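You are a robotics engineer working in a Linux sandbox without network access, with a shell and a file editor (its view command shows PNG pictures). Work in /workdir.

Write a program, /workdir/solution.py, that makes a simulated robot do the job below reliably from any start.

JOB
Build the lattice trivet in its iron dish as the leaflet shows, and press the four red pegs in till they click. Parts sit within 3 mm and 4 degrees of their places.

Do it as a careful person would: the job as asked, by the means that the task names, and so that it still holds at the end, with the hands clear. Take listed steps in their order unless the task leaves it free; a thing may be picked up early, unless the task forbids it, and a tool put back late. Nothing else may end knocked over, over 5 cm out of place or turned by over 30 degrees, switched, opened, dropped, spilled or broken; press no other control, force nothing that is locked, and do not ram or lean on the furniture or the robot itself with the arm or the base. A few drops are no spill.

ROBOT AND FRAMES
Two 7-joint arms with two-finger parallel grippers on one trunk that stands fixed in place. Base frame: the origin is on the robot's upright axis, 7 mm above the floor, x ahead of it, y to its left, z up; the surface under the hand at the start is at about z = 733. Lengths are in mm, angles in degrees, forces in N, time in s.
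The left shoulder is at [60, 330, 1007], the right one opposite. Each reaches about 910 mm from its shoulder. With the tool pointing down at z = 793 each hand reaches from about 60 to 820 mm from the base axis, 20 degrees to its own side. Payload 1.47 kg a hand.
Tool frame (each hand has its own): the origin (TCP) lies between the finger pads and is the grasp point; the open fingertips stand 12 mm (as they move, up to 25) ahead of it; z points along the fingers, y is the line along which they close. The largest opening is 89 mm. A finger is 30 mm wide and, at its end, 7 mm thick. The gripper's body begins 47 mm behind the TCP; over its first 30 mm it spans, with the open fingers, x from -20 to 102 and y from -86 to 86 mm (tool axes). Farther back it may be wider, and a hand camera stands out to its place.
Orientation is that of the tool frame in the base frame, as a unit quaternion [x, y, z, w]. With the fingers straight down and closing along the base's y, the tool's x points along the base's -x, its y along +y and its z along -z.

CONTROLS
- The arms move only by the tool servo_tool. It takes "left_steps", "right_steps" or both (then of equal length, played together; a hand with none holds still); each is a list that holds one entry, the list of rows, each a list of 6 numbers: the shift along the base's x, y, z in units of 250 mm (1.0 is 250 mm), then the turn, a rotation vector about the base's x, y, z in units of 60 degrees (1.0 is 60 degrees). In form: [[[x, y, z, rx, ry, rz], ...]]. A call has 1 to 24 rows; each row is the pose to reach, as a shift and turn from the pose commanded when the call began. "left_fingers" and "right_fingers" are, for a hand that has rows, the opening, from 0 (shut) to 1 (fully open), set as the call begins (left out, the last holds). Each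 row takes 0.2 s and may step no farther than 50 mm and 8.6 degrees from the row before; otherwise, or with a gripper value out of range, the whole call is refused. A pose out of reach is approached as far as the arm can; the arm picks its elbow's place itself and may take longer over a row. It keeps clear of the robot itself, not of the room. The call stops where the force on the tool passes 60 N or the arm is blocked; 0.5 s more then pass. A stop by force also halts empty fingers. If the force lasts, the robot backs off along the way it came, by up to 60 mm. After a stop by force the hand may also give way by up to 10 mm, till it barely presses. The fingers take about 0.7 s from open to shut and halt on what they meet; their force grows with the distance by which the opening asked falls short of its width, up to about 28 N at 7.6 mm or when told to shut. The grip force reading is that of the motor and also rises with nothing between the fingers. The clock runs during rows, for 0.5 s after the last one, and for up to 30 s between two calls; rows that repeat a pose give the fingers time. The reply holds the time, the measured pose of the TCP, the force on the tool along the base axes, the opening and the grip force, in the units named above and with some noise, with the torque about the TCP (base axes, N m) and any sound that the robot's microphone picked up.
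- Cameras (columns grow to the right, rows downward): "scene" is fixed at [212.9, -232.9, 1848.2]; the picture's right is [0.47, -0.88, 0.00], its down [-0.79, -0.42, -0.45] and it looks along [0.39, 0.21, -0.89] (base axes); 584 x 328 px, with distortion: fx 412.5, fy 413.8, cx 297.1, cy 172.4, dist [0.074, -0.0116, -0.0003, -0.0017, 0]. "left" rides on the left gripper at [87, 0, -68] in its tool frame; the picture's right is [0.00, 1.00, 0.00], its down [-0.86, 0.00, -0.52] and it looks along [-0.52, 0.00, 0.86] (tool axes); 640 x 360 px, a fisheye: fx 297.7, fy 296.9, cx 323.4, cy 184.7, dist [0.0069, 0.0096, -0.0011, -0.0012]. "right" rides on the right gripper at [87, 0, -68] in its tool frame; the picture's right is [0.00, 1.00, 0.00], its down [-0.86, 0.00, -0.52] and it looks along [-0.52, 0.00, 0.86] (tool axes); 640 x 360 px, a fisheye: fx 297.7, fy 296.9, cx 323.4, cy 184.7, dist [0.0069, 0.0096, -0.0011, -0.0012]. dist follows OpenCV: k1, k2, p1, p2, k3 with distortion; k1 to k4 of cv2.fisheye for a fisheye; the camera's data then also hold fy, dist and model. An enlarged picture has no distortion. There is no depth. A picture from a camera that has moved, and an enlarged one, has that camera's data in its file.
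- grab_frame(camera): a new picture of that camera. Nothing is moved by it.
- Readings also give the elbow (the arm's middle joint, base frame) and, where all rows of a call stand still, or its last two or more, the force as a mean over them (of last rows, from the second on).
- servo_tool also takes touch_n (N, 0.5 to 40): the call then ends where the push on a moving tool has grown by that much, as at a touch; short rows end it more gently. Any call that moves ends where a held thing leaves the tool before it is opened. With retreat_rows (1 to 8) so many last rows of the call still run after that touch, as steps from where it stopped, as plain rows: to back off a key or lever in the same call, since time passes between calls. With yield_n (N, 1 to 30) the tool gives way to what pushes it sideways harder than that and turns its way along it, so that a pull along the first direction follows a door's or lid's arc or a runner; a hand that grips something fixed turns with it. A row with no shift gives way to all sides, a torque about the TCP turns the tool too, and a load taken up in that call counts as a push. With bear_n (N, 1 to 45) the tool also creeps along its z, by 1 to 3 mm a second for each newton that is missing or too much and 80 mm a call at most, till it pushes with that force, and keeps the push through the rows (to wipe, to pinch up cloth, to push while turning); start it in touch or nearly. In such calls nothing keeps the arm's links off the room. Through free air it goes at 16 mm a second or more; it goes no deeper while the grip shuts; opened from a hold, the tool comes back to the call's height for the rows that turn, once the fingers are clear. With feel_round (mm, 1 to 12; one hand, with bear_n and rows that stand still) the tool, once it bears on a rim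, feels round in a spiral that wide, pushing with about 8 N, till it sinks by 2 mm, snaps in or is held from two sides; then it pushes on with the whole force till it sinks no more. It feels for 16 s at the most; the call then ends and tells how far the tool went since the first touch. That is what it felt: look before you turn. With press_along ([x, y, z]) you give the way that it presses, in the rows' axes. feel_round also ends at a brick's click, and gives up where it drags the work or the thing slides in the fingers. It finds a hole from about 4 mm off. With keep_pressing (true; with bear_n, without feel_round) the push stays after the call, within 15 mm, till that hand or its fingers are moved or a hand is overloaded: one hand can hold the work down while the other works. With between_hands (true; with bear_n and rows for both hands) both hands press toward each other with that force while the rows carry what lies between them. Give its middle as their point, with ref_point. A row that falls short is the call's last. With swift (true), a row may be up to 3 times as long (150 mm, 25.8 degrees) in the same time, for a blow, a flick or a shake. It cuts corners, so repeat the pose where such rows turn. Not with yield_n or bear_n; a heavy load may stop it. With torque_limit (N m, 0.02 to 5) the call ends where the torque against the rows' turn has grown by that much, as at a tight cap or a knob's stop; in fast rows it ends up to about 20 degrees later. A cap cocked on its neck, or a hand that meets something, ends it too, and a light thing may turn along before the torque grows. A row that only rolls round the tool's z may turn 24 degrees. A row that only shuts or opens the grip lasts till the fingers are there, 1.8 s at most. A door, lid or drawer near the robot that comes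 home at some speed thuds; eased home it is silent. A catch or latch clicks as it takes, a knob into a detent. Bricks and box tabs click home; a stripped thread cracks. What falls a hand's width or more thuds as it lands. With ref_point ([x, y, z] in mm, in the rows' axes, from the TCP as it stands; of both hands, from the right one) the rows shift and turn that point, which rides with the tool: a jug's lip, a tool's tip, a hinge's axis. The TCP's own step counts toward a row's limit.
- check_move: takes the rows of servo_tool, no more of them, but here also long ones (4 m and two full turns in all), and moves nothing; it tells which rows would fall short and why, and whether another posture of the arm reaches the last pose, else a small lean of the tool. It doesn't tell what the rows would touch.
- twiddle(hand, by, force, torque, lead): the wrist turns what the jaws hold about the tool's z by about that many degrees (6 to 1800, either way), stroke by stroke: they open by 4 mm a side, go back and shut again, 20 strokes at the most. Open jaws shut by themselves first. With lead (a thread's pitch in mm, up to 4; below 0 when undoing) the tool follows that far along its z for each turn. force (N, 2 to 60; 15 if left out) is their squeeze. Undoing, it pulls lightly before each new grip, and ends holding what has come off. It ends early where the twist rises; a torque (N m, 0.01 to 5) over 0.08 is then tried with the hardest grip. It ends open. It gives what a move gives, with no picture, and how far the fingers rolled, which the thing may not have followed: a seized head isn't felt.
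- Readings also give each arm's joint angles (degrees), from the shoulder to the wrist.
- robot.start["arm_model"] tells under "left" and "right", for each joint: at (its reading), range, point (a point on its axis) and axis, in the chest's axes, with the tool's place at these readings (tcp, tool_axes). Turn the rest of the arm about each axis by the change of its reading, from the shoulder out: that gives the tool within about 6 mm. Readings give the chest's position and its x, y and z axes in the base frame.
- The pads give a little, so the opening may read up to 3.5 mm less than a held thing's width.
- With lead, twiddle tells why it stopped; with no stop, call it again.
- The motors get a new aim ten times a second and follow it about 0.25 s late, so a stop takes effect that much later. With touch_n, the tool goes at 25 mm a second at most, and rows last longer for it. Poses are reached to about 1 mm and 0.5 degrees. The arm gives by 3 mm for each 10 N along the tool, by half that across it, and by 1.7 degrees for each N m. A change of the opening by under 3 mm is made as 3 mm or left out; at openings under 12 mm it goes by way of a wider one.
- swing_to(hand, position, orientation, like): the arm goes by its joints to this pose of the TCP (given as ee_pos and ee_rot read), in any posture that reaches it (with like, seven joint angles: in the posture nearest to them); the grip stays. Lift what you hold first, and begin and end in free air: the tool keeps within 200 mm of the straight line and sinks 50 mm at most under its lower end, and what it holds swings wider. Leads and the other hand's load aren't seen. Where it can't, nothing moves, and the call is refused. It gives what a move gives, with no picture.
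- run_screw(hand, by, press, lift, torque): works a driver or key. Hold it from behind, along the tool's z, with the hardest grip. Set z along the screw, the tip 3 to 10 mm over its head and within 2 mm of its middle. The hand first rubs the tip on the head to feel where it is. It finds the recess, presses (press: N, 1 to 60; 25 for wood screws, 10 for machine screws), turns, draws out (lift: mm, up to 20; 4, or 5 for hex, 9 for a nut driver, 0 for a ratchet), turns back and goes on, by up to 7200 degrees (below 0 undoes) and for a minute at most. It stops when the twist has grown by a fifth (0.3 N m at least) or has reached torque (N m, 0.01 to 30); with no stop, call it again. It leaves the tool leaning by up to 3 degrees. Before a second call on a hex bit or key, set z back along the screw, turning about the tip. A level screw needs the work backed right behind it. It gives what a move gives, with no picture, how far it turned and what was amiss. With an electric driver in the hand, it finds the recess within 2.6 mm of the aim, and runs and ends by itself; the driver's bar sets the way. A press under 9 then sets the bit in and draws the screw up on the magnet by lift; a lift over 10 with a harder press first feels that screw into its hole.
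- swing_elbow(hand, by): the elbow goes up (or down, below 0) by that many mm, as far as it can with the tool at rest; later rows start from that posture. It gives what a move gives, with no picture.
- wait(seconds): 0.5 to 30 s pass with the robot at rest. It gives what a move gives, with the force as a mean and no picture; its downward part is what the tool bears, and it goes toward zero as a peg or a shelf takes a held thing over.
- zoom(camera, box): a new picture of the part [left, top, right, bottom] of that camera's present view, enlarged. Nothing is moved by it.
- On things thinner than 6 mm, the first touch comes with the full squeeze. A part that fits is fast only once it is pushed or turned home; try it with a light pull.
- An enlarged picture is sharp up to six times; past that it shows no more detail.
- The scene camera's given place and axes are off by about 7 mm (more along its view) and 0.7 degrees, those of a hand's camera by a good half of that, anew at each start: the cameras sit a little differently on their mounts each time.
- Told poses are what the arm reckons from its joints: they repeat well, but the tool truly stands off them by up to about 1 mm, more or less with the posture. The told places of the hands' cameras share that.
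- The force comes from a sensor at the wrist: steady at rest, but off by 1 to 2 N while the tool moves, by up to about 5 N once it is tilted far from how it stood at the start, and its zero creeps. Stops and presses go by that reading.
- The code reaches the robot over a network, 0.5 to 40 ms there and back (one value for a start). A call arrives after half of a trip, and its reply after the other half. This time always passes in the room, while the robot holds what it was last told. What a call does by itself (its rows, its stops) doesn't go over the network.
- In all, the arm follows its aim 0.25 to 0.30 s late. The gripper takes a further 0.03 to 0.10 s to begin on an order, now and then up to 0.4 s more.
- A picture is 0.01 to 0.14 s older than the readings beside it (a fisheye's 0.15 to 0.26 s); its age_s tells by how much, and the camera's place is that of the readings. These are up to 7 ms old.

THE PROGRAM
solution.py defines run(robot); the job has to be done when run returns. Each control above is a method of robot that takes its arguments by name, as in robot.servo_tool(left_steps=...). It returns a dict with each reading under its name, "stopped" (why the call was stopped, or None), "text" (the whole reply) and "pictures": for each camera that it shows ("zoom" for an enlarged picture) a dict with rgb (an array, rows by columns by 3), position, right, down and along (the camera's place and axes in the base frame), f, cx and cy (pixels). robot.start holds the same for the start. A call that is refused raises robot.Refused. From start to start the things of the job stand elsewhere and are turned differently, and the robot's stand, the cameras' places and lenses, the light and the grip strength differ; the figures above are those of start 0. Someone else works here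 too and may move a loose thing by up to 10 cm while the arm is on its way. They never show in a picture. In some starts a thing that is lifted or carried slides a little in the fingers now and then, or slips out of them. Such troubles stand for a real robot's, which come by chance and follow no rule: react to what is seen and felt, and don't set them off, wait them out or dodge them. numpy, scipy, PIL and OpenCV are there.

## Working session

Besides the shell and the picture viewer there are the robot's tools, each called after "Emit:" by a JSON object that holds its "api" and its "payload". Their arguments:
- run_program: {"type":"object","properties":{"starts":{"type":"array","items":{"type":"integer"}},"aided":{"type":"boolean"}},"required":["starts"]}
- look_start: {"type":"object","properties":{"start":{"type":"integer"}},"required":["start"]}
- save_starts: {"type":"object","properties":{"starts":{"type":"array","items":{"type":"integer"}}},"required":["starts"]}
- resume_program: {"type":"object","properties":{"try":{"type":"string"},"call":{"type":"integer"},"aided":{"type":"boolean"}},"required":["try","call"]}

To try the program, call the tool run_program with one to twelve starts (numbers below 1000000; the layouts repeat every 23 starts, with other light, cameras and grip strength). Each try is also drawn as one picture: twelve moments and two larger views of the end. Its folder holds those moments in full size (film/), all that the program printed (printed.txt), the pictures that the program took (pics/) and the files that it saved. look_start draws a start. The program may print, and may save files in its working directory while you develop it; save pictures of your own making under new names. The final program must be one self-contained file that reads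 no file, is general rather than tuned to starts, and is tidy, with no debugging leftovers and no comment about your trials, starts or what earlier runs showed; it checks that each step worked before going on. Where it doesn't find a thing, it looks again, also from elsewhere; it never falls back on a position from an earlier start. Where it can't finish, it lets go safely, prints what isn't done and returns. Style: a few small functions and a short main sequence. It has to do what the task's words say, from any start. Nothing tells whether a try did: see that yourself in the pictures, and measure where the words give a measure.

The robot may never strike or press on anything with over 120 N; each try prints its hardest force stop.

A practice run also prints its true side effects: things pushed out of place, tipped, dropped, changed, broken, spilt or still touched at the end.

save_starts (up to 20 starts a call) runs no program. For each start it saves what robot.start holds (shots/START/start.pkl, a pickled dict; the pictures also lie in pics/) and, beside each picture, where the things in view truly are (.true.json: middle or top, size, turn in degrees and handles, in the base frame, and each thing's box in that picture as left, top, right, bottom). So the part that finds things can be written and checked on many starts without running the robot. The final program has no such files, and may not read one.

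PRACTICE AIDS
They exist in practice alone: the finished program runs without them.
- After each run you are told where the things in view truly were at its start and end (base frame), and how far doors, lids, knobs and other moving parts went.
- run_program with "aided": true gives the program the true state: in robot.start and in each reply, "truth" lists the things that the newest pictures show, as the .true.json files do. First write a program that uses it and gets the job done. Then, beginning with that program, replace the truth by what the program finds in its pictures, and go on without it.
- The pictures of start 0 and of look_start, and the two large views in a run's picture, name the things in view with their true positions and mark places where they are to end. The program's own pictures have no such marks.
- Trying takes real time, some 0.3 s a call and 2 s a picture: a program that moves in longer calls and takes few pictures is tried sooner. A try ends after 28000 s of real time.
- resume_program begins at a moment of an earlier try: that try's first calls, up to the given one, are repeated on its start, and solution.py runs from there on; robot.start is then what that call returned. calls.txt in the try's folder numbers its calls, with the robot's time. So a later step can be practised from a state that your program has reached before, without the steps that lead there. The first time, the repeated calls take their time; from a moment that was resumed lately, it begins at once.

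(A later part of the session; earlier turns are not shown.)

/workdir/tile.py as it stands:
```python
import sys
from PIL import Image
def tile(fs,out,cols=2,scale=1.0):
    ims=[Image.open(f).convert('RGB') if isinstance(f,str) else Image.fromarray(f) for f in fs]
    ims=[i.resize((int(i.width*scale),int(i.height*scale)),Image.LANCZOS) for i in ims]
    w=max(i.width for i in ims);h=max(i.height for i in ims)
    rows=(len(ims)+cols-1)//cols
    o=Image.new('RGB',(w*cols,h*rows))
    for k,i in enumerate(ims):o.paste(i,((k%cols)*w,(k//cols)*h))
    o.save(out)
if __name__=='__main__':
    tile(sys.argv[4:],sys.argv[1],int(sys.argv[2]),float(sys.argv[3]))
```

```bash
cd /workdir && cat src/50_survey.py src/52_find.py src/54_bench.py
```

```text
# ---------------------------------------------------------------- surveying the bench

NEAR_X, FAR_X, BENCH_SPAN = 240, 1020, 1180
LEAFLET_LEAN = 18
CLUTTER_HEIGHT = 65
CELL = 2.0
ROUGH_BENCH_HEIGHT = 738.0
SURVEY_HEIGHT = 410.0
HOVER = 50.0


def find_right_end(view, z):
    """The bench's right end, behind which a wall stands, as a frame whose y points into the free side."""
    best = (0, shift(y=-800))
    for yaw in np.arange(-20, 20.1, 0.5):
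        frame = shift(600, view.pose[1, 3], z) @ rot('z', yaw)
        tone, seen = view.sample(apply(frame, grid((-220, 260), (-560, -60), 3)))
        steps = np.where((seen[:, 4:] & seen[:, :-4])[..., None], tone[:, 4:] - tone[:, :-4], 0)
        strength = np.percentile(steps[..., 0] - steps[..., 2], 45, axis=0)
        if strength.max() > max(best[0], 0.06):
            best = (strength.max(), frame @ shift(y=-554 + 3 * strength.argmax()))
    return best[1]


def look_down(arm, x, y, turn):
    """A picture from above a spot, with the hand turned about as asked; None if it cannot get there."""
    spot = np.array([x, y, arm.bench.z])
    outward = heading(spot - arm.shoulder)
    for nearer, less, lean in itertools.product((0, 50, 100, 150), (0, -20, 20, -40, 40), (25, 15, 35)):
        eye = spot + [0, 0, SURVEY_HEIGHT] - nearer * rot('z', outward)[:3, 0]
        pose = tool_down(eye, outward + turn + less, lean + nearer / 10) @ shift(*-arm.mount[:3, 3])
        joints, cost = arm.best_posture(pose)
        if cost < 4 and arm.room(joints)[0] > 25:
            arm.travel(pose)
            return arm.look(spot)
    return None


def sweep(arm, offset):
    """Overlapping pictures of this arm's side of the bench, with the hand turned in various ways."""
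    arm.other.park()
    arm.set_fingers(0)
    outer, inner = (arm.bench.right_end(600) + 150, -70) if arm.name == 'right' else (390, 60)
    middle = (outer + inner) / 2
    spots = ((430, outer, 0), (380, (outer + middle) / 2, 60), (430, middle, -80),
             (430, inner, 70), (600, inner, 0), (760, inner, -20), (760, middle, 0),
             (600, middle, 45), (600, outer, -45), (760, outer, 0))
    return [view for x, y, turn in spots if (view := look_down(arm, x + offset, y, turn))]


def peak(scores):
    """Row and column of the highest score, to a fraction of a cell; None if it lies on the border."""
    row, column = np.unravel_index(scores.argmax(), scores.shape)
    if not (0 < row < scores.shape[0] - 1 and 0 < column < scores.shape[1] - 1):
        return None
    low, mid, high = np.array([scores[row - 1:row + 2, column], scores[row, column - 1:column + 2]]).T
    return [row, column] + 0.5 * (high - low) / np.maximum(2 * mid - low - high, 1e-9)


def match_grain(views, z, reach):
    """Pairs of pixels in two views that show the same patch of the bench's grain."""
    points = grid((NEAR_X, FAR_X), (-800, 700), 1, z)
    half, span = 20, 20 + reach
    flats = [(texture(tone), ndimage.minimum_filter(seen, 2 * half)) for tone, seen in (v.sample(points) for v in views)]
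    cells = list(itertools.product(*(range(span, size - span, 36) for size in points.shape[:2])))
    matches = []
    for i, j in itertools.combinations(range(len(views)), 2):
        pairs = []
        for r, c in (cell for cell in cells if flats[i][1][cell] and flats[j][1][cell]):
            scores = cv2.matchTemplate(flats[j][0][r - span:r + span, c - span:c + span],
                                       flats[i][0][r - half:r + half, c - half:c + half], cv2.TM_CCOEFF_NORMED)
            at = peak(scores)
            if at is not None and scores.max() > 0.55:
                pairs.append((points[r, c], points[r, c] + np.r_[at - reach, 0]))
        if len(pairs) > 4:
            here, there = np.transpose(pairs, (1, 0, 2))
            matches.append((i, j, views[i].project(here), views[j].project(there)))
    return matches


def calibrate(views, z, z_doubt):
    """Corrects the views' poses so that they agree; returns the bench height and each camera's mounting error."""
    doubt = np.r_[z_doubt, ([4] * 3 + [0.4] * 3) * 2, ([0.4] * 3 + [0.04] * 3) * len(views)]

    def adopt(guess):
        twists = (guess * doubt)[1:].reshape(-1, 6)
        errors = {'left': from_twist(twists[0]), 'right': from_twist(twists[1])}
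        for view, twist in zip(views, twists[2:]):
            view.pose = view.told @ errors[view.hand] @ from_twist(twist)
        return z + guess[0] * z_doubt, errors

    def gaps(guess):
        height, _ = adopt(guess)
        return np.vstack([views[i].at_height(a, height) - views[j].at_height(b, height) for i, j, a, b in matches])[:, :2]

    state = np.zeros(len(doubt))
    for reach, scales in ((28, (20, 8, 4, 2, 1)), (4, (1, 0.6, 0.5))):
        matches = match_grain(views, adopt(state)[0], reach)
        if not matches:
            raise Trouble('the bench top cannot be made out')
        for scale in scales:
            weights = 1 / scale / (1 + (norm(gaps(state))[:, None] / scale) ** 2)
            state = least_squares(lambda s: np.r_[(weights * gaps(s)).ravel(), s], state, method='lm', max_nfev=2).x
    return adopt(state)


# ---------------------------------------------------------------- finding things

ON_BENCH = (2.5, 2.5, 0.3, 0.1, 0.1, 1.2)
LEAST_MATCH = 0.42
PEG_RED = np.float32([1, -1.25, 0.25])


def nearest_views(views, points):
    """The four views that show most of these points from most nearly above."""
    showing = [view for view in views if view.sample(points[None])[1].mean() > 0.6]
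    return sorted(showing, key=lambda view: norm(view.pose[:2, 3] - points.mean(0)[:2]))[:4]


def from_above(views, points):
    """The median tone that the views show at a grid of points; 0 where none shows them."""
    stack = np.array([np.where(seen[..., None], tone, np.nan) for tone, seen in (v.sample(points) for v in views)])
    middle = np.isfinite(stack).sum(0) // 2
    return np.nan_to_num(np.take_along_axis(np.sort(stack, 0), middle[None], 0)[0])


def hues(tone):
    """How red and how pale a tone is."""
    return np.stack([tone[..., 0] - tone[..., 1], tone[..., 2] - tone[..., 0]], -1)


def summits(scores, spacing, count):
    """Cells of the highest local maxima."""
    cells = np.argwhere((scores == ndimage.maximum_filter(scores, spacing)) & (scores > 0))
    return sorted(map(tuple, cells), key=lambda cell: -scores[cell])[:count]


class Chart:
    """The bench as a set of views shows it from above, on a grid that is square to its right end."""

    def __init__(self, views, wall, z):
        self.views, self.yaw = views, heading(wall[:3, 0])
        self.frame = shift(*wall[:2, 3], z) @ rot('z', self.yaw)
        self.frame = self.frame @ shift(inv(self.frame)[0, 3] + NEAR_X, -20)
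        self.floor = apply(self.frame, grid((0, FAR_X - NEAR_X), (0, BENCH_SPAN), CELL))
        self.wood = np.median(self.tone(0), (0, 1))
        self.leaflet_feet = self.find_leaflet_feet()
        self.open = ~ndimage.maximum_filter(np.cumsum(self.leaflet_feet, 0) > 0, 5)
        self.open[:, :12] = self.open[:30] = False

    def tone(self, height):
        return blur(from_above(self.views, self.floor + [0, 0, height]), 1)

    def find_leaflet_feet(self):
        """The straight lines at which the wood gives way to a broad sheet of paper."""
        tone = self.tone(0) - self.wood
        pale = hues(tone)[..., 1]
        paper = (pale > 0.2) & (tone[..., 2] > 0.15)
        sheet = np.roll(paper | (tone[..., 1] < -0.4), -32, 0)
        steps = (np.roll(pale, -3, 0) - np.roll(pale, 2, 0) > 0.16) & np.roll(paper, -3, 0) & (self.floor[..., 0] > 700)
        lines, _ = ndimage.label(ndimage.binary_opening(steps, np.ones((1, 20))))
        return np.isin(lines, [line for line, (_, across) in enumerate(ndimage.find_objects(lines), 1)
                               if across.stop - across.start > 45 and sheet[lines == line].mean() > 0.6])

    def clutter(self, dish):
        """Cells under broad things, other than the dish, that are darker than the wood and of another hue."""
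        tone = self.tone(CLUTTER_HEIGHT / 2) - self.wood
        odd = ndimage.binary_fill_holes((norm(hues(tone)) > 0.25) & (tone[..., 1] < -0.25))
        odd &= ndimage.minimum_filter(self.open, (1, 61)) & (norm(self.floor - dish.position) > 160)
        return ndimage.binary_opening(odd, np.ones((16, 16)))

    def obstacles(self, clutter):
        """Points that fill the leaflets and the clutter."""
        coarse = (np.indices(clutter.shape) % 3 == 0).all(0)
        slope = (self.frame @ rot('y', LEAFLET_LEAN))[:3, 2]
        return np.vstack([self.floor[self.leaflet_feet & coarse] + slope * up for up in range(0, 300, 8)]
                         + [self.floor[clutter & coarse] + [0, 0, up] for up in range(CLUTTER_HEIGHT, 0, -15)])

    def edge_field(self, height):
        """Edges that the views agree on at a height: complex numbers at twice the angle of the edge's normal."""
        total, count = 0, 0.5
        for view in self.views:
            tone, seen = view.sample(self.floor + [0, 0, height], blur(view.tone, 0.8))
            dx, dy = np.gradient(tone, axis=(0, 1))
            weight = ndimage.minimum_filter(seen, 3) * np.exp(-(norm(self.floor[..., :2] - view.pose[:2, 3]) / 350) ** 2)
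            total += weight * ((dx + 1j * dy) ** 2).sum(2) / ((dx ** 2 + dy ** 2).sum(2) + 0.07 ** 2)
            count += weight
        return (total / count).astype(np.complex64)

    def search(self, shape, attitude, allowed, count):
        """The likeliest poses of a shape that lies on the bench, judged by the outline of its top."""
        edges, yaws = apply(attitude, shape.lines), np.arange(0, 180, 2.0)
        rise, top = -apply(attitude, corners(shape.boxes[-1]))[:, 2].min(), edges[..., 2].max()
        size = [fft.next_fast_len(n + 80) for n in allowed.shape]
        spectrum, scores = fft.fft2(self.edge_field(rise + top) * allowed, size), []
        for turn in rot('z', yaws):
            a, b = apply(turn, edges[(edges[..., 2] > top - 6).all(1)]).transpose(1, 0, 2)
            template = np.zeros(size, np.complex64)
            cells = np.round(np.linspace(a, b, 14)[..., :2] / CELL).astype(int)
            np.add.at(template, (cells[..., 0], cells[..., 1]), np.tile(-np.exp(2j * np.radians(heading(b - a))), (14, 1)))
            scores.append(fft.ifft2(spectrum * fft.fft2(template).conj()).real[:allowed.shape[0], :allowed.shape[1]])
        best, best_yaw = np.max(scores, 0) * allowed, self.yaw + yaws[np.argmax(scores, 0)]
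        guesses = [shift(*self.floor[cell] + [0, 0, rise]) @ rot('z', best_yaw[cell]) for cell in summits(best, 9, count)]
        return [self.fit(Thing(shape, guess @ attitude), ON_BENCH) for guess in guesses]

    def fit(self, thing, doubt):
        return fit([thing], nearest_views(self.views, thing.points()), doubt)

    def pegs(self, allowed):
        """Pegs at the places where something red of the size of a head lies."""
        red = from_above(self.views, self.floor + [0, 0, HEAD_RADIUS]) @ PEG_RED
        ring = abs(norm(grid((-10, 11), (-10, 11), 1)) - 9) < 1
        redness = blur(red, 2) - ndimage.percentile_filter(red, 70, footprint=ring)
        spots = [self.floor[cell] for cell in summits((redness - 0.15) * allowed, 9, 8)]
        return [peg_at(spot, nearest_views(self.views, spot[None])) for spot in spots]

    def cells(self, thing):
        """Index of the cells that a thing covers."""
        cells = (apply(inv(self.frame), thing.points())[:, :2] / CELL).round().astype(int)
        return tuple(cells.clip(0, np.array(self.open.shape) - 1).T)

    def claim(self, candidates, wanted, allowed):
        """The best candidates, one for each wanted shape, that do not overlap; their cells are struck from allowed."""
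        wanted, found = list(wanted), []
        for thing in sorted(candidates, key=lambda thing: -thing.match):
            if thing.match > LEAST_MATCH and thing.shape in wanted and allowed[self.cells(thing)].mean() > 0.8:
                wanted.remove(thing.shape)
                found.append(thing)
                covered = np.zeros_like(allowed)
                covered[self.cells(thing)] = True
                allowed &= ~ndimage.maximum_filter(covered, 3)
        return found

    def loose_things(self, wanted, allowed):
        """The peg block and those of the wanted parts that lie on the allowed cells."""
        found = []
        for kinds, rolls in (((BLOCK,), (0, 90)), ((LONG_MAPLE, SHORT_MAPLE), (0,)), ((LONG_WALNUT, SHORT_WALNUT), (0,))):
            candidates = [thing for shape in kinds for roll in rolls if shape in wanted
                          for thing in self.search(shape, rot('x', roll), allowed, 4 if shape is BLOCK else 12)]
            found += self.claim(candidates, wanted, allowed)
        return found + self.claim(self.pegs(allowed), wanted, allowed)


def peg_at(spot, views):
    """The peg whose head rests on a spot, standing on that head or lying on its side."""
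    poses = [shift(z=HEAD_HEIGHT) @ rot('x', 180)]
    poses += list(rot('z', np.arange(0, 360, 30)) @ shift(-HEAD_HEIGHT / 2, 0, HEAD_RADIUS) @ rot('y', 90))
    fits = [fit([Thing(PEG, shift(*spot) @ pose)], views, (2.5, 2.5, 0.3, 0.1, 0.1, 10)) for pose in poses]
    return max(fits, key=lambda peg: peg.match)


# ---------------------------------------------------------------- what stands where

class Bench:
    """What is known of the bench top and of everything on it."""

    def __init__(self):
        self.z, self.z_doubt = ROUGH_BENCH_HEIGHT, 20.0
        self.wall = shift(y=-800)
        self.fixtures = cKDTree(np.empty((0, 3)))
        self.dish, self.loose, self.built = None, [], set()

    def right_end(self, x):
        return self.wall[1, 3] + (x - self.wall[0, 3]) * self.wall[1, 0] / self.wall[0, 0]

    def distance(self, points):
        """How far points are from the wall, from tall things and from the layer in which the parts lie."""
        tall = self.fixtures.query(points, eps=0.1, distance_upper_bound=140)[0]
        return np.min([apply(inv(self.wall), points)[..., 1], points[..., 2] - self.z - 30, tall], 0)

    def lattice(self, frame=None):
        """The parts that are in their places."""
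        frame = self.dish.pose if frame is None else frame
        return [Thing(shape, frame @ place) for step, (shape, place) in enumerate(LEAFLET) if step in self.built]

    def points(self, without=None):
        things = [thing for thing in (self.dish, *self.lattice(), *self.loose) if thing is not without]
        return np.vstack([thing.points() for thing in things] + [self.fixtures.data])

    def free_spots(self):
        """Spots between the arms, the roomiest first."""
        spots = grid((400, 560), (-250, 250), 20, self.z).reshape(-1, 3).astype(float)
        room = cKDTree(self.points()[:, :2]).query(spots[:, :2])[0]
        return spots[np.argsort(0.1 * abs(spots[:, 1]) - np.minimum(room, 130))]

    def take_stock(self, views):
        chart = Chart(views, self.wall, self.z)
        self.dish = chart.search(DISH, np.eye(4), chart.open, 1)[0]
        if self.dish.match < 0.3:
            raise Trouble('the dish is not to be seen')
        clutter = chart.clutter(self.dish)
        self.fixtures = cKDTree(chart.obstacles(clutter))
        wanted = [BLOCK] + [shape for step, (shape, _) in enumerate(LEAFLET) if step not in self.built]
        allowed = chart.open & ~ndimage.maximum_filter(clutter, 7) & (norm(chart.floor - self.dish.position) > 122)
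        self.loose = chart.loose_things(wanted, allowed)


def feel_bench_height(arm):
    """Touches a free spot of the bench with the shut fingers."""
    bench, spot = arm.bench, arm.bench.free_spots()[0]
    touching = tool_down(spot + [0, 0, fingertip(0)], heading(spot - arm.shoulder))
    arm.travel(shift(z=HOVER) @ touching)
    arm.move(shift(z=-10) @ touching, step=3, touch_n=3)
    height = arm.pose[2, 3] - fingertip(0)
    arm.rise(HOVER)
    if abs(height - bench.z) > 8:
        raise Trouble('the bench is not as high as it looks')
    bench.z, bench.z_doubt = height, 0.3


def survey(arms, bench, offset):
    """Looks over the whole bench with both hand cameras and finds everything on it."""
    def interpret():
        bench.z, errors = calibrate(views, bench.z, bench.z_doubt)
        for arm in arms:
            arm.mount_error = errors[arm.name]
        for view in views:
            view.mask_hand(2)
        bench.take_stock(views)

    left, right = arms
    if bench.dish is None:
        right.rise(120)
        bench.wall = find_right_end(right.look(right.pose[:3, 3] + [150, -500, -400]), bench.z)
    views = sweep(right, offset) + sweep(left, offset)
    if bench.z_doubt > 1:
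        interpret()
        feel_bench_height(left)
    interpret()
```

```bash
cd /workdir && cat src/60_plan.py src/70_handle.py src/90_main.py; cat dev/debug.py build.sh resume.sh lg.sh
```

```text
# ---------------------------------------------------------------- choosing grips

PLAY = 11.0
LOOK_OPENING = 40.0


@dataclass(eq=False)
class Grip:
    """Where the tool stands in a part's frame, how wide the part is there, and how awkward that is."""
    pose: np.ndarray
    width: float
    cost: float


@dataclass(eq=False)
class Reach:
    """An arm that applies a grip with its tool at a pose; without one the cost is infinite."""
    cost: float = np.inf
    arm: Arm = None
    grip: Grip = None
    tool: np.ndarray = None

    def __lt__(self, other):
        return self.cost < other.cost

    def __bool__(self):
        return bool(self.cost < np.inf)


def pinch(lean, depth):
    """Tool pose whose fingers reach so deep along z, about the z axis, while leaning about y."""
    side = -1 if lean < 0 else 1
    corner = np.interp(abs(lean), (0, 10, 20, 30, 45, 60, 90), (-16, -14, -10, -6, 0, 4, 5))
    return shift(side * corner, 0, depth) @ rot('y', lean) @ shift(side * 16, 0, -fingertip(16))


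def both_ways(*values):
    return sorted({sign * value for value in values for sign in (1, -1)}, key=abs)


def grips_of(shape):
    """The ways to hold a part, the best first."""
    if shape is PEG:
        ends = ((shift(z=-STEM_LENGTH), 14, 2 * STEM_RADIUS), (shift(z=HEAD_HEIGHT) @ FINGERS_DOWN, 10, 2 * HEAD_RADIUS))
        grips = [Grip(end @ pinch(lean, depth), width, abs(lean) / 40)
                 for end, depth, width in ends for lean in both_ways(0, 10, 20, 30, 45, 55, 65, 77, 90)]
    else:
        faces = zip(rot('x', [0, 90, 180, 270]), (SLAT_HEIGHT, SLAT_WIDTH) * 2, (SLAT_WIDTH, SLAT_HEIGHT) * 2)
        offsets = [x for x in both_ways(0, 26, 48, 64, 80, 92) if abs(x) < shape.length / 2 - 10]
        grips = [Grip(face @ shift(x, 0, -height / 2) @ pinch(lean, depth), width,
                      (x / 40) ** 2 + abs(lean) / 15 + (14 - depth) / 3)
                 for face, height, width in faces for x in offsets
                 for lean in both_ways(0, 10, 20, 30, 45) for depth in (14, 9)]
        for grip in grips:
            ends_hidden = apply(inv(grip.pose), [shape.length / 2, 0, 0])[0] > 100
            grip.cost += 3 * (ends_hidden and shape is LONG_WALNUT)
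    return sorted(grips, key=lambda grip: grip.cost)


def likenesses(shape):
    """The turns that leave a part as it is."""
    return rot('z', np.arange(0, 360, 15 if shape is PEG else 180))


def hand_gap(tool, boxes, points):
    local = apply(inv(tool), points)
    local = local[box_distance(box((-60, 117), 90, (-200, 25)), local) < 10]
    return min(box_distance(bounds, local).min(initial=10) for bounds in boxes)


def try_reach(arm, grip, tool, points):
    """Rates coming down to a tool pose among these points, and opening or closing the fingers there."""
    if tool[2, 2] > -0.4 or abs(tool[2, 1]) > 0.45:
        return Reach()
    boxes = hand_boxes(grip.width + PLAY, grip.width)
    if min(apply(tool, corners(bounds))[:, 2].min() for bounds in boxes) < arm.bench.z + 1.5:
        return Reach()
    joints, hover_cost = arm.best_posture(shift(z=HOVER) @ tool)
    if hover_cost == np.inf:
        return Reach()
    gap = hand_gap(tool, boxes, points)
    centres, radii = arm.balls(joints)
    if gap < 1 or (arm.bench.distance(centres) - radii).min() < 0:
        return Reach()
    return Reach(grip.cost + max(hover_cost, arm.best_posture(tool)[1]) + (10 - gap) ** 2 / 25, arm, grip, tool)


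def reach_to_take(arm, grip, part, points):
    """The best way to take a part with a grip; a slat far away may be taken askew, as it rights itself in the jaws."""
    best = Reach()
    for skew in both_ways(0) if part.shape is PEG else both_ways(0, 12, 24):
        if best.cost > grip.cost + abs(skew) / 3:
            for turn in likenesses(part.shape):
                reach = try_reach(arm, grip, part.pose @ turn @ rot('x', skew) @ grip.pose, points)
                reach.cost += abs(skew) / 3
                best = min(best, reach)
    return best


def reach_to_put(arm, grip, shape, goal, points):
    """The best way to bring a part to a pose with a grip; the last few millimetres it may sink by itself."""
    return min(try_reach(arm, grip, shift(z=3) @ goal @ turn @ grip.pose, points) for turn in likenesses(shape))


def cheapest(grips, rate):
    """The best reach that rate gives for any of the grips, which come sorted by cost."""
    best = Reach()
    for grip in grips:
        if grip.cost + 1.5 < best.cost:
            best = min(best, rate(grip))
    return best


def plan_direct(arm, part, goal):
    """How this arm can take a part so that it can also put it at the goal."""
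    def rate(grip):
        put = reach_to_put(arm, grip, part.shape, goal, points)
        take = reach_to_take(arm, grip, part, points) if put else Reach()
        take.cost += put.cost - grip.cost
        return take

    points = arm.bench.points(without=part)
    return cheapest(grips_of(part.shape), rate)


def plan_taking(arm, part):
    points = arm.bench.points(without=part)
    return cheapest(grips_of(part.shape), lambda grip: reach_to_take(arm, grip, part, points))


def plan_putting(arm, shape, goal):
    points = arm.bench.points()
    return cheapest(grips_of(shape), lambda grip: reach_to_put(arm, grip, shape, goal, points))


def meeting_poses(giver, across):
    """Poses of the giver's tool over a free spot, with the taker's tool at the pose across from it."""
    toward = across[:3, 2] - [0, 0, 1]
    aligned = from_twist(np.r_[0, 0, 0, Rotation.align_vectors([[0, giver.shoulder[1], 0]], [toward])[0].as_rotvec(True)])
    spot = giver.bench.free_spots()[0]
    for height, yaw, roll in itertools.product((110, 160, 230), (0, -25, 25), range(0, 360, 30)):
        centre = shift(*spot + [0, 0, height]) @ rot('z', yaw) @ rot('y', roll)
        yield height / 60, centre @ aligned @ shift(z=-fingertip(0))


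def plan_meeting(giver, goal):
    """Where the giver should hold its part out, and the grip with which the other hand can take and place it."""
    taker, shape, points = giver.other, giver.held.shape, giver.bench.points()
    giver_hand = np.vstack([fill(bounds, 5) for bounds in hand_boxes(giver.grip.width + PLAY, giver.grip.width)])

    def rate(grip):
        boxes, best = hand_boxes(grip.width + PLAY, grip.width), Reach()
        put = reach_to_put(taker, grip, shape, goal, points)
        for across in giver.held.pose @ likenesses(shape)[::6 if shape is PEG else 1] @ grip.pose:
            if put and hand_gap(across, boxes, giver_hand) > 2:
                for cost, tool in meeting_poses(giver, across):
                    cost += put.cost + abs(across[1, 1]) + meeting_cost(giver, tool, tool @ across, best.cost - cost)
                    best = min(best, Reach(cost, taker, Grip(inv(giver.held.pose) @ across, grip.width, 0), tool))
        return best

    return cheapest(grips_of(shape), rate)


def meeting_cost(giver, giver_tool, taker_tool, limit):
    taker = giver.other
    giver_joints, giver_cost = giver.best_posture(giver_tool)
    if giver_cost >= limit:
        return np.inf
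    taker_joints, taker_cost = taker.best_posture(taker_tool @ shift(z=-HOVER))
    if giver_cost + taker_cost >= limit or min(giver.room(giver_joints, taker_joints), taker.room(taker_joints, giver_joints)) < 5:
        return np.inf
    return giver_cost + max(taker_cost, taker.best_posture(taker_tool)[1])


# ---------------------------------------------------------------- handling the parts

def look_at_part(arm, part):
    """The part as it lies under the hovering hand."""
    view = arm.look(part.position, part.shape.view_angle)
    if part.shape is PEG:
        head = apply(part.pose, [0, 0, HEAD_HEIGHT / 2])
        seen = peg_at(np.r_[head[:2], arm.bench.z], [view])
    else:
        seen = fit([part], [view], ON_BENCH)
    if seen.match < LEAST_MATCH:
        raise Trouble(f'the {part.shape.name} is no longer where it was')
    return seen


def close_on(arm, shape, grip):
    arm.set_fingers(0)
    arm.held, arm.grip = Thing(shape, inv(grip.pose)), grip
    check_hold(arm)


def check_hold(arm):
    if not -5 < arm.opening - arm.grip.width < 2.5:
        raise Trouble(f'the {arm.name} hand has no proper hold of the {arm.held.shape.name}')


def release(arm):
    arm.set_fingers(arm.grip.width + PLAY)
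    arm.held = None


def take(part, plan):
    """Picks a part up with the reach that plan gives for it, after a last look from just above."""
    reach = plan(part)
    arm = reach.arm
    arm.other.park()
    arm.set_fingers(LOOK_OPENING)
    for _ in range(3):
        arm.travel(shift(z=HOVER) @ reach.tool)
        seen = look_at_part(arm, part)
        arm.bench.loose[arm.bench.loose.index(part)] = seen
        tool = seen.pose @ inv(part.pose) @ reach.tool
        if abs(part.pose[2, 2]) > 0.9 and part.shape is PEG:
            tool = shift(*seen.position - part.position) @ reach.tool
        if norm(seen.position - part.position) < 4 and norm(twist_to(tool, reach.tool)) < 10:
            break
        part, reach = seen, plan(seen)
        if not reach:
            raise Trouble(f'the {part.shape.name} cannot be reached any more')
    arm.set_fingers(reach.grip.width + PLAY)
    arm.move(shift(z=30) @ tool, touch_n=4)
    if arm.move(tool, touch_n=4) and arm.pose[2, 3] > tool[2, 3] + 3:
        raise Trouble(f'the fingers met something above the {part.shape.name}')
    close_on(arm, part.shape, reach.grip)
    arm.bench.loose.remove(seen)
    arm.rise(HOVER)
    check_hold(arm)
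    return arm


def look_in_hand(arm):
    """Finds out how the held part sits between the fingers."""
    view = arm.look(arm.load().position, arm.held.shape.view_angle)
    check_hold(arm)
    seen = fit([arm.load()], [view], (2, 0.7, 1, 0.3, 3, 0.3), arm.pose)
    if seen.match < 0.3:
        raise Trouble(f'the {seen.shape.name} has shifted in the fingers')
    arm.held = Thing(seen.shape, inv(arm.pose) @ seen.pose)


def hand_over(giver, goal):
    """Passes the held part to the other hand, which takes it so that it can put it at the goal."""
    taker = giver.other
    look_in_hand(giver)
    meeting = plan_meeting(giver, goal)
    if not meeting:
        raise Trouble(f'the hands find no way to pass the {giver.held.shape.name}')
    giver.travel(meeting.tool)
    look_in_hand(giver)
    part, grip = giver.load(), meeting.grip
    taker.set_fingers(LOOK_OPENING)
    taker.travel(part.pose @ grip.pose @ shift(z=-HOVER))
    giver_hand = Thing(Shape('hand', None, hand_boxes(giver.grip.width)), giver.pose)
    view = taker.look(part.position, part.shape.view_angle)
    part = fit([part], [view], (1, 1, 1, 1, 1, 1), blockers=[giver_hand])
    taker.set_fingers(grip.width + PLAY)
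    if taker.move(part.pose @ grip.pose, touch_n=4):
        raise Trouble('the hands touched while passing a part')
    close_on(taker, part.shape, grip)
    release(giver)
    giver.move(giver.aim @ shift(z=-HOVER), step=10)
    giver.park()
    return taker


def look_at_dish(arm):
    """Finds the dish anew from just above it; returns the frame of the lattice in it."""
    bench, blockers = arm.bench, [arm.load()] if arm.held else []
    view = arm.look((bench.dish.position + apply(arm.pose, [0, 0, 90])) / 2)
    dish = fit([bench.dish] + bench.lattice(), [view], (2, 2, 0.7, 0.15, 0.15, 0.7), blockers=blockers)
    if dish.match < 0.3:
        raise Trouble('the dish is no longer where it was')
    bench.dish = dish
    if not bench.built:
        return dish.pose
    parts = bench.lattice()
    first = fit(parts, [view], (1, 0.3, 0.05, 0.02, 0.02, 0.2), dish.pose, blockers)
    return first.pose @ inv(parts[0].pose) @ dish.pose


def lower_into(arm, seat):
    """Lowers the held part until it sits; where it lands on an edge, tries a little to each side."""
    for x, y in ((0, 0), (1.5, 0), (-1.5, 0), (0, 1.5), (0, -1.5), (3, 0), (-3, 0)):
        aside = shift(*(seat[:2, :2] @ [x, y])) @ seat
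        arm.move(shift(z=min(arm.aim[2, 3] - seat[2, 3], 26)) @ aside, touch_n=4)
        arm.move(shift(z=-2) @ aside, step=2, touch_n=4)
        if arm.pose[2, 3] < seat[2, 3] + 7:
            return
        arm.rise(4)
    raise Trouble(f'the {arm.held.shape.name} does not go into its place')


def put_in_place(arm, step):
    """Carries the held part to the dish and lets it go in its place."""
    bench, (shape, place) = arm.bench, LEAFLET[step]
    reach = reach_to_put(arm, arm.grip, shape, bench.dish.pose @ place, bench.points())
    if not reach:
        raise Trouble(f'the place of the {shape.name} is out of reach')
    place = inv(bench.dish.pose) @ shift(z=-3) @ reach.tool @ inv(arm.grip.pose)
    arm.travel(shift(z=HOVER) @ reach.tool)
    look_in_hand(arm)
    lower_into(arm, look_at_dish(arm) @ place @ inv(arm.held.pose))
    release(arm)
    arm.rise(HOVER)
    bench.built.add(step)


def press_peg(arms, bench, step):
    """Presses a peg with the shut fingers, harder and harder, until it clicks."""
    top = LEAFLET[step][1] @ shift(z=HEAD_HEIGHT) @ FINGERS_DOWN
    tips = [Grip(rot('y', lean) @ shift(np.sign(lean) * 15, 0, -fingertip(0)), 0, abs(lean) / 10) for lean in both_ways(0, 10, 20, 30, 45)]
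    reach = min(cheapest(tips, lambda tip: reach_to_put(arm, tip, PEG, bench.dish.pose @ top, bench.points())) for arm in arms)
    arm, top = reach.arm, inv(bench.dish.pose) @ shift(z=-3) @ reach.tool
    arm.other.park()
    arm.travel(shift(z=HOVER) @ reach.tool)
    arm.set_fingers(0)
    home = look_at_dish(arm) @ top
    arm.move(shift(z=25) @ home, touch_n=4)
    arm.move(shift(z=-3) @ home, step=3, touch_n=3)
    for force in (10, 20, 30, 45):
        arm.move(arm.aim, still=10, bear_n=force, press_along=[0, 0, -1])
        print('PRESS', force, arm.pose[2, 3] - home[2, 3], arm.reply['text'])
        if 'click' in arm.reply['text']:
            break
    arm.rise(HOVER)


def fetch(arms, bench, step):
    """Gets the part for a step into a hand that can put it in its place; returns that arm."""
    shape, goal = LEAFLET[step][0], bench.dish.pose @ LEAFLET[step][1]
    parts = [part for part in bench.loose if part.shape is shape]
    if not parts:
        raise Trouble(f'no {shape.name} is to be seen')
    choices = {(arm, part): plan_direct(arm, part, goal).cost for arm in arms for part in parts}
    arm, part = min(choices, key=choices.get)
    if choices[arm, part] < np.inf:
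        return take(part, lambda seen: plan_direct(arm, seen, goal))
    puts = {arm: plan_putting(arm, shape, goal).cost for arm in arms}
    choices = {(arm, part): plan_taking(arm, part).cost + min(puts[arm.other], 100) for arm in arms for part in parts}
    arm, part = min(choices, key=choices.get)
    if choices[arm, part] == np.inf:
        raise Trouble(f'no hand can get hold of a {shape.name}')
    take(part, lambda seen: plan_taking(arm, seen))
    return hand_over(arm, goal)


# ---------------------------------------------------------------- the job

def let_go(arms):
    for arm in arms:
        arm.rest()
        if arm.held:
            release(arm)
        arm.rise(HOVER)


def run(robot):
    bench = Bench()
    arms = left, right = Arm(robot, 'left', bench), Arm(robot, 'right', bench)
    left.other, right.other = right, left
    for attempt in range(3):
        try:
            survey(arms, bench, 0)
            for step, (shape, _) in enumerate(LEAFLET):
                if step not in bench.built:
                    put_in_place(fetch(arms, bench, step), step)
                    if shape is PEG:
                        press_peg(arms, bench, step)
            break
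        except Trouble:
            let_go(arms)
    for arm in arms:
        arm.park()


# ================= dev wrapper
import sys, pickle, time, traceback, warnings
np.set_printoptions(precision=2, suppress=True, linewidth=200)
_run = run
_S = dict(n=0, t=0, truth=[], pic=0, quiet=0, sv=0)
def _p(*a): print(f'[{_S["n"]} t{_S["t"]:.0f}]', *a, file=_S['log'])
class _Robot:
    def __init__(s, r): s.r = r; s.start = r.start; s.Refused = r.Refused
    def __getattr__(s, k):
        f = getattr(s.r, k)
        def g(**kw):
            _S['n'] += 1
            try: r = f(**kw)
            except s.Refused as e:
                _p('REFUSED', k, e); raise
            _S['t'] = r.get('time', _S['t'])
            if 'truth' in r and k == 'zoom': _S['truth'] = r['truth']; _S.setdefault('all', []).extend(r['truth'])
            if k in ('servo_tool', 'swing_to'):
                h = kw.get('hand') or ('left' if 'left_steps' in kw else 'right')
                o = {a: (round(b * 89) if 'fingers' in a else b) for a, b in kw.items() if a not in ('hand', 'position', 'orientation', 'like') and 'steps' not in a}
                _p('   ', k[:5], h[0], o or '', np.array(r[h + '_ee_pos']), 'F', np.array(r[h + '_ft_force']), 'w', r[h + '_grip_width'],
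                   np.round(r[h + '_joint angles']).astype(int) if k == 'swing_to' else '', (r['stopped'] or '').split('): ')[-1][:28])
            snd = [l for l in r['text'].splitlines() if any(w in l.lower() for w in ('sound', 'click', 'thud', 'heard'))]
            if snd: _p('SOUND', snd)
            return r
        return g
def _err(t):
    c = [o for o in _S['truth'] if o['name'].endswith(t.shape.name)]
    if not c: return ''
    p = apply(t.pose, [0, 0, -3.75]) if t.shape is PEG else apply(t.pose, [0, 0, 8.5]) if t.shape is DISH else t.position
    o = min(c, key=lambda o: norm(np.array(o['centre']) - p))
    return np.r_[p - o['centre'], (heading(t.pose[:3, 0]) - o['yaw'] + 90) % 180 - 90].round(1)
def _draw(view, things, blockers=()):
    im = view.rgb.copy(); im[view.clear == 0] //= 2
    for a, b in view.project(visible_edges(things, view, blockers)) * 16:
        cv2.line(im, tuple(map(int, a)), tuple(map(int, b)), (0, 255, 255), 1, cv2.LINE_AA, 4)
    return im
_fit = fit
def fit(things, views, doubt, axes=np.eye(4), blockers=(), **k):
    r = _fit(things, views, doubt, axes, blockers, **k)
    if not _S['quiet']:
        m = r.pose @ inv(things[0].pose); tw = twist_to(r.pose, things[0].pose)
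        _S['pic'] += 1
        _p('  fit', _S['pic'], sys._getframe(1).f_code.co_name, r.shape.name, len(things), f'm={r.match:.2f}', np.r_[tw[:3] @ axes[:3, :3], tw[3:] @ axes[:3, :3]].round(1), 'err', _err(r))
        try: cv2.imwrite(f'fit{_S["pic"]:03d}.jpg', _draw(views[0], [Thing(t.shape, m @ t.pose) for t in things], blockers)[..., ::-1])
        except Exception as e: _p('nodraw', e)
    return r
def _wrap(name, quiet=False, after=None, owner=None):
    f = getattr(owner, name) if owner else globals().get(name)
    if f is None: return
    def g(*a, **k):
        t = time.process_time(); _S['quiet'] += quiet
        if not quiet and not after: _p('>>', name, [x for x in a if isinstance(x, int)])
        try: r = f(*a, **k)
        finally: _S['quiet'] -= quiet
        if after and not _S['quiet']: after(r, a, time.process_time() - t)
        return r
    setattr(owner, name, g) if owner else globals().__setitem__(name, g)
def _stock(r, a, t):
    b = a[0]; _S['truth'] = _S.get('all', [])[::-1]
    _p('stock z', round(b.z, 2), 'wall', b.right_end(600).round(), heading(b.wall[:3, 0]).round(1), 'built', sorted(b.built), f'{t:.0f}s')
    for x in ([b.dish] + b.loose) * bool(b.z_doubt < 1): _p('     ', x.shape.name, x.position.round(), round(heading(x.pose[:3, 0])), x.pose[2, :3].round(1), f'm={x.match:.2f}', _err(x))
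    _S['sv'] += 1
    if b.z_doubt < 1: pickle.dump(dict(views=[{k: v for k, v in w.__dict__.items() if k != 'tone'} for w in a[1]], truth=_S.pop('all', []), wall=b.wall, z=b.z, built=set(b.built)), open(f'survey{_S["sv"]}.pkl', 'wb'))
def _reach(name):
    def f(r, a, t): _p('  plan', name, a[0].name, f'{r.cost:.1f} {t:.1f}s', (r.tool[:3, 3].round(), r.tool[:3, 2].round(2), r.grip.pose[:3, 3].round(), r.grip.width) if r else '')
    return f
def _peg(r, a, t):
    _S['pic'] += 1; _p('  peg_at', _S['pic'], f'm={r.match:.2f}', r.position, r.pose[:3, 2], _err(r)); cv2.imwrite(f'fit{_S["pic"]:03d}.jpg', _draw(a[1][0], [r])[..., ::-1])
_wrap('take_stock', True, _stock, Bench); _wrap('peg_at', True, _peg)
for _n in ('plan_direct', 'plan_taking', 'plan_putting', 'plan_meeting'): _wrap(_n, True, _reach(_n))
for _n in ('survey', 'fetch', 'take', 'hand_over', 'put_in_place', 'press_peg', 'press_home', 'set_down', 'let_go', 'inspect'): _wrap(_n)
_fetch = fetch
def _tt(t): return (t.shape.name, t.pose.tolist(), float(t.match))
def fetch(arms, bench, step):
    open(f'state{_S["n"]}.txt', 'w').write(repr(dict(z=float(bench.z), wall=bench.wall.tolist(), fix=bench.fixtures.data.round().astype(int).tolist(), dish=_tt(bench.dish), loose=[_tt(t) for t in bench.loose], built=bench.built,
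        arms=[dict(mount=a.mount.tolist(), err=a.mount_error.tolist(), sh=a.shoulder.tolist(), lens={k: float(a.lens[k]) for k in ('f', 'cx', 'cy')}) for a in arms])))
    return _fetch(arms, bench, step)
_T = Trouble.__init__
def _ti(s, *a): _T(s, *a); _p('TROUBLE', *a)
Trouble.__init__ = _ti
def run(robot):
    _S['log'] = open('log.txt', 'w', buffering=1)
    out = sys.stdout; sys.stdout = _S['log']
    try: _run(_Robot(robot))
    except Exception: traceback.print_exc(file=_S['log']); print(traceback.format_exc()[-300:], file=out)
    sys.stdout = out
    _p('END cpu', round(time.process_time()))
    print(*[l[:110] for l in open('log.txt') if 'TROUBLE' in l or 'done' in l or 'END' in l][-6:], sep='')
cd /workdir; if [ "$1" = final ]; then cat src/*.py > solution.py; else cat src/*.py dev/debug.py $@ > solution.py; fi; python -c "import solution"
cd /workdir; (echo -n "_R = "; cat runs/$1/state$2.txt; echo; cat dev/res_t.py) > dev/res.py; shift; shift; bash build.sh dev/res.py $@
# lg.sh RUNDIR FROM TO : compact log
awk -v a=${2:-0} -v b=${3:-99999} '{n=substr($1,2)+0; if ($1 !~ /^\[/ || (n>=a && n<=b)) print}' /workdir/runs/$1/log.txt | cut -c1-${4:-150}
```

```bash
cd /workdir && bash lg.sh 014_start4 195 225 170; echo ......; bash lg.sh 014_start1 140 160 170; ls runs/014_start4 | tr '\n' ' '; cat dev/res_t.py
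```

```text
[195 t338]     swing r  [651.8 -45.  903.2] F [-0.7 -0.2 -0.6] w 16.0 [ 33  24  -7 106 -24  24  46] 
[196 t339]     swing r  [651.3 -44.5 843.4] F [-0.7  0.3 -1.4] w 16.0 [ 35  31 -10 107 -27  16  50] 
[198 t340]   fit 25 look_in_hand short walnut slat 1 m=0.81 [-0.6  0.8  0.5 -0.  -0.1  0.1] err [ 0.4  0.4 -1.2  0.2]
[200 t341]   fit 26 look_at_dish dish 7 m=0.57 [ 0.3  0.1  0.2 -0.1  0.1 -0.1] err [ 1.  -0.4 -0.2 -0.7]
[200 t341]   fit 27 look_at_dish long maple slat 6 m=0.64 [-0. -0. -0. -0.  0.  0.] err [ 0.1  0.5 -0.7  0.3]
[201 t344]     servo r {'touch_n': 4} [651.5 -43.7 817.3] F [-0.5 -0.3 -0.5] w 16.0  
[202 t347]     servo r {'touch_n': 4} [651.7 -43.2 798.4] F [-0.7 -0.3 -0.4] w 16.0  the force on the tool change
[203 t348]     servo r  [651.8 -43.1 802.5] F [-0.4 -0.1 -0.7] w 16.0  
[204 t348]     servo r {'touch_n': 4} [653.4 -42.9 803.1] F [-0.5 -0.3 -0.6] w 16.0  
[205 t350]     servo r {'touch_n': 4} [653.5 -43.  800. ] F [-0.9 -0.2  0.6] w 16.0  the force on the tool change
[206 t350]     servo r  [653.2 -43.  804.3] F [-0.5 -0.2 -0.5] w 16.0  
[207 t351]     servo r {'touch_n': 4} [651.1 -43.4 803.8] F [-0.4 -0.2 -0.6] w 16.0  
[208 t353]     servo r {'touch_n': 4} [651.  -42.7 790.4] F [-0.4 -0.1  1.5] w 16.0  
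[209 t355]     servo r {'right_fingers': 27} [650.8 -42.7 789.9] F [-0.9 -0.4  2.3] w 27.7  
[210 t356]     servo r  [650.6 -44.  839.4] F [-0.4 -0.1 -0.4] w 27.3  
[210 t356] >> fetch [7]
[210 t356]   plan plan_direct left inf 0.7s 
[210 t356]   plan plan_direct left inf 0.7s 
[210 t356]   plan plan_direct left inf 0.7s 
[210 t356]   plan plan_direct left inf 0.7s 
[210 t356]   plan plan_direct right inf 1.7s 
[210 t356]   plan plan_direct right inf 1.7s 
[210 t356]   plan plan_direct right inf 1.8s 
[210 t356]   plan plan_direct right inf 1.9s 
[210 t356]   plan plan_putting left 1.9 0.2s (array([ 634., -186.,  807.]), array([ 0.25, -0.23, -0.94]), array([-4.,  0., 30.]), 18.0)
[210 t356]   plan plan_putting right 1.4 0.2s (array([ 636., -189.,  803.]), array([-0.,  0., -1.]), array([ 0.,  0., 26.]), 18.0)
[210 t356]   plan plan_taking left 0.3 0.1s (array([779., 257., 790.]), array([ 0.17,  0.  , -0.98]), array([ -3.,   0., -32.]), 6.0)
[210 t356]   plan plan_taking left 0.0 0.1s (array([494., 122., 788.]), array([ 0.,  0., -1.]), array([  0.,   0., -29.]), 6.0)
[210 t356]   plan plan_taking left 1.9 0.1s (array([813., 158., 792.]), array([ 0.29,  0.17, -0.94]), array([  4.,   0., -33.]), 6.0)
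[210 t356]   plan plan_taking left 0.0 0.1s (array([331., 134., 788.]), array([-0.,  0., -1.]), array([  0.,   0., -29.]), 6.0)
[210 t356]   plan plan_taking right inf 0.2s 
[210 t356]   plan plan_taking right 0.0 0.1s (array([494., 122., 788.]), array([ 0.,  0., -1.]), array([  0.,   0., -29.]), 6.0)
[210 t356]   plan plan_taking right inf 0.2s 
[210 t356]   plan plan_taking right 0.0 0.1s (array([331., 134., 788.]), array([-0.,  0., -1.]), array([  0.,   0., -29.]), 6.0)
[210 t356] >> take []
[210 t356]   plan plan_taking left 0.0 0.1s (array([331., 134., 788.]), array([-0.,  0., -1.]), array([  0.,   0., -29.]), 6.0)
[211 t370]     swing r  [ 379.6 -409.4  977.9] F [-0.4  0.  -0.4] w 27.3 [-16 -28   2 142   1  66 -15] 
[212 t371]     servo l {'left_fingers': 40} [380.2 494.5 977.1] F [ 0.7 -0.2  0.3] w 40.6  
[213 t373]     swing l  [331.2 134.3 837.9] F [ 0.6 -0.3  0.4] w 40.6 [ 36 -13  -1 154   0  39   6] 
[215 t374]   peg_at 28 m=0.81 [330.35 134.82 758.22] [-0.  0. -1.] [-0.7  0.8 -0.  -2.3]
[216 t376]     servo l {'left_fingers': 17} [331.3 134.5 837.9] F [ 1.  -0.4  0.3] w 17.2  
[217 t377]     servo l {'touch_n': 4} [330.1 135.3 817.8] F [ 0.8 -0.3  0.3] w 17.2  
[218 t379]     servo l {'touch_n': 4} [330.1 135.  787.9] F [ 1.  -0.4  0.2] w 17.2  
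[219 t380]     servo l {'left_fingers': 0} [330.1 135.  787.9] F [ 0.9 -0.2  0.3] w 5.9  
[220 t382]     servo l  [330.4 135.1 838.1] F [ 0.8 -0.2  0.2] w 5.9  
[220 t382] >> hand_over []
[222 t383]   fit 29 look_in_hand red peg 1 m=0.00 [0. 0. 0. 0. 0. 0.] err [ -0.5   1.1  -0.9 -32.4]
[222 t383] TROUBLE the red peg has shifted in the fingers
[222 t383] >> let_go []
[224 t385]     servo l {'left_fingers': 17} [330.5 135.  837.9] F [ 1.1 -0.1  0.1] w 16.8  
[225 t387]     servo l  [330.2 135.  888.1] F [ 0.6 -0.2  0.3] w 16.8  
......
[140 t249]     servo r {'touch_n': 4} [ 691.7 -312.9  811.3] F [ 0.2  0.  -0.4] w 16.0  
[141 t253]     servo r {'touch_n': 4} [ 691.8 -313.   785. ] F [0.2 0.  0.8] w 16.0  the force on the tool change
[142 t254]     servo r {'right_fingers': 27} [ 691.8 -313.   785. ] F [ 0.3  0.  -0.1] w 27.2  
[143 t256]     servo r  [ 691.6 -313.1  834.7] F [0.2 0.3 0. ] w 27.2  
[143 t256] >> fetch [4]
[143 t256]   plan plan_direct left inf 0.6s 
[143 t256]   plan plan_direct right 5.1 0.5s (array([ 771., -583.,  787.]), array([ 0.32,  0.13, -0.94]), array([22.,  0., 30.]), 16.0)
[143 t256] >> take []
[143 t256]   plan plan_direct right 5.1 0.6s (array([ 771., -583.,  787.]), array([ 0.32,  0.13, -0.94]), array([22.,  0., 30.]), 16.0)
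[144 t259]     servo r {'right_fingers': 40} [ 691.9 -313.6  834.9] F [ 0.2  0.2 -0.1] w 40.1  
[145 t262]     swing r  [ 380.7 -495.1  977.4] F [ 0.4  0.2 -0.1] w 40.1 [-24 -22  -2 137  -1  65 -26] 
[146 t265]     swing r  [ 771.2 -583.2  837.1] F [ 0.4  0.1 -0.2] w 40.1 [-19  58  -8  55  25  55 -58] 
[148 t266]   fit 16 look_at_part long walnut slat 1 m=0.87 [-0.3 -0.6 -0.1  0.   0.  -0.1] err [ 0.1 -0.6 -0.1 -0.2]
[149 t267]     servo r {'right_fingers': 27} [ 771.2 -583.3  837.3] F [ 0.5  0.2 -0.1] w 27.2  
[150 t268]     servo r {'touch_n': 4} [ 770.6 -583.6  817.1] F [ 0.6  0.1 -0.1] w 27.2  
[151 t270]     servo r {'touch_n': 4} [ 771.  -583.8  787.5] F [ 0.3  0.2 -0.1] w 27.2  
[152 t272]     servo r {'right_fingers': 0} [ 771.  -583.8  787.4] F [ 0.3  0.2 -0.1] w 16.0  
[153 t274]     servo r  [ 770.7 -583.2  836. ] F [ 0.4  0.3 -0.3] w 16.0  
[153 t274] >> put_in_place [4]
[154 t277]     swing r  [ 380.7 -495.5  977.3] F [ 0.2  0.1 -0.3] w 16.0 [-24 -21  -3 136  -1  65 -26] 
[155 t279]     swing r  [ 698.1 -266.4  847.9] F [ 0.4 -0.4 -0.5] w 16.0 [  9  29  -3 104 -10  28  27] 
[157 t280]   fit 17 look_in_hand long walnut slat 1 m=0.00 [0. 0. 0. 0. 0. 0.] err [ 0.1 -0.2  0.5 -0.4]
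[157 t280] TROUBLE the long walnut slat has shifted in the fingers
[157 t280] >> let_go []
[159 t283]     servo l  [ 379.3  494.6 1026.8] F [-0.5 -0.1 -0.3] w 0.0  
calls.txt film film.png fit001.jpg fit002.jpg fit003.jpg fit004.jpg fit005.jpg fit006.jpg fit007.jpg fit008.jpg fit009.jpg fit010.jpg fit011.jpg fit012.jpg fit013.jpg fit014.jpg fit015.jpg fit016.jpg fit017.jpg fit018.jpg fit019.jpg fit020.jpg fit021.jpg fit022.jpg fit023.jpg fit024.jpg fit025.jpg fit026.jpg fit027.jpg fit028.jpg fit029.jpg fit030.jpg fit031.jpg fit032.jpg fit033.jpg log.txt pics printed.txt solution.py state112.txt state130.txt state148.txt state166.txt state184.txt state210.txt state291.txt state371.txt state70.txt state93.txt survey2.pkl survey3.pkl survey4.pkl _SH = {x.name: x for x in (LONG_MAPLE, SHORT_MAPLE, LONG_WALNUT, SHORT_WALNUT, PEG, DISH, BLOCK)}
def _th(t): return Thing(_SH[t[0]], np.array(t[1]), t[2])
_B = Bench.__init__; _A = Arm.__init__
def _b(s):
    _B(s); s.z, s.z_doubt, s.wall, s.built = _R['z'], 0.3, np.array(_R['wall']), _R['built']
    s.fixtures = cKDTree(np.array(_R['fix'], float)); s.dish = _th(_R['dish']); s.loose = [_th(t) for t in _R['loose']]
def _a(s, robot, name, bench):
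    d = _R['arms'][name == 'right']; st = robot.start
    st.setdefault('arm_model', {})[name] = dict(point=[np.array(d['sh']) - st['chest position']])
    st['pictures'][name] = dict(d['lens'], rgb=np.zeros((360, 640, 3)), position=[0, 0, 0], right=[1, 0, 0], down=[0, 1, 0], along=[0, 0, 1])
    _A(s, robot, name, bench); s.mount, s.mount_error = np.array(d['mount']), np.array(d['err'])
Bench.__init__, Arm.__init__ = _b, _a
_sv = survey
def survey(*a):
    if _S.get('skipped'): return _sv(*a)
    _S['skipped'] = 1
```

```bash
cd /workdir && python tile.py /tmp/t.jpg 3 0.6 runs/014_start4/fit028.jpg runs/014_start4/fit029.jpg runs/014_start1/fit017.jpg runs/014_start1/fit016.jpg runs/014_start4/fit025.jpg runs/014_start4/fit026.jpg; python -c "
import cv2;print(cv2.imread('/tmp/t.jpg').shape, cv2.imread('/workdir/runs/014_start4/fit028.jpg').shape)"
```

```text
(768, 1152, 3) (640, 640, 3)
```

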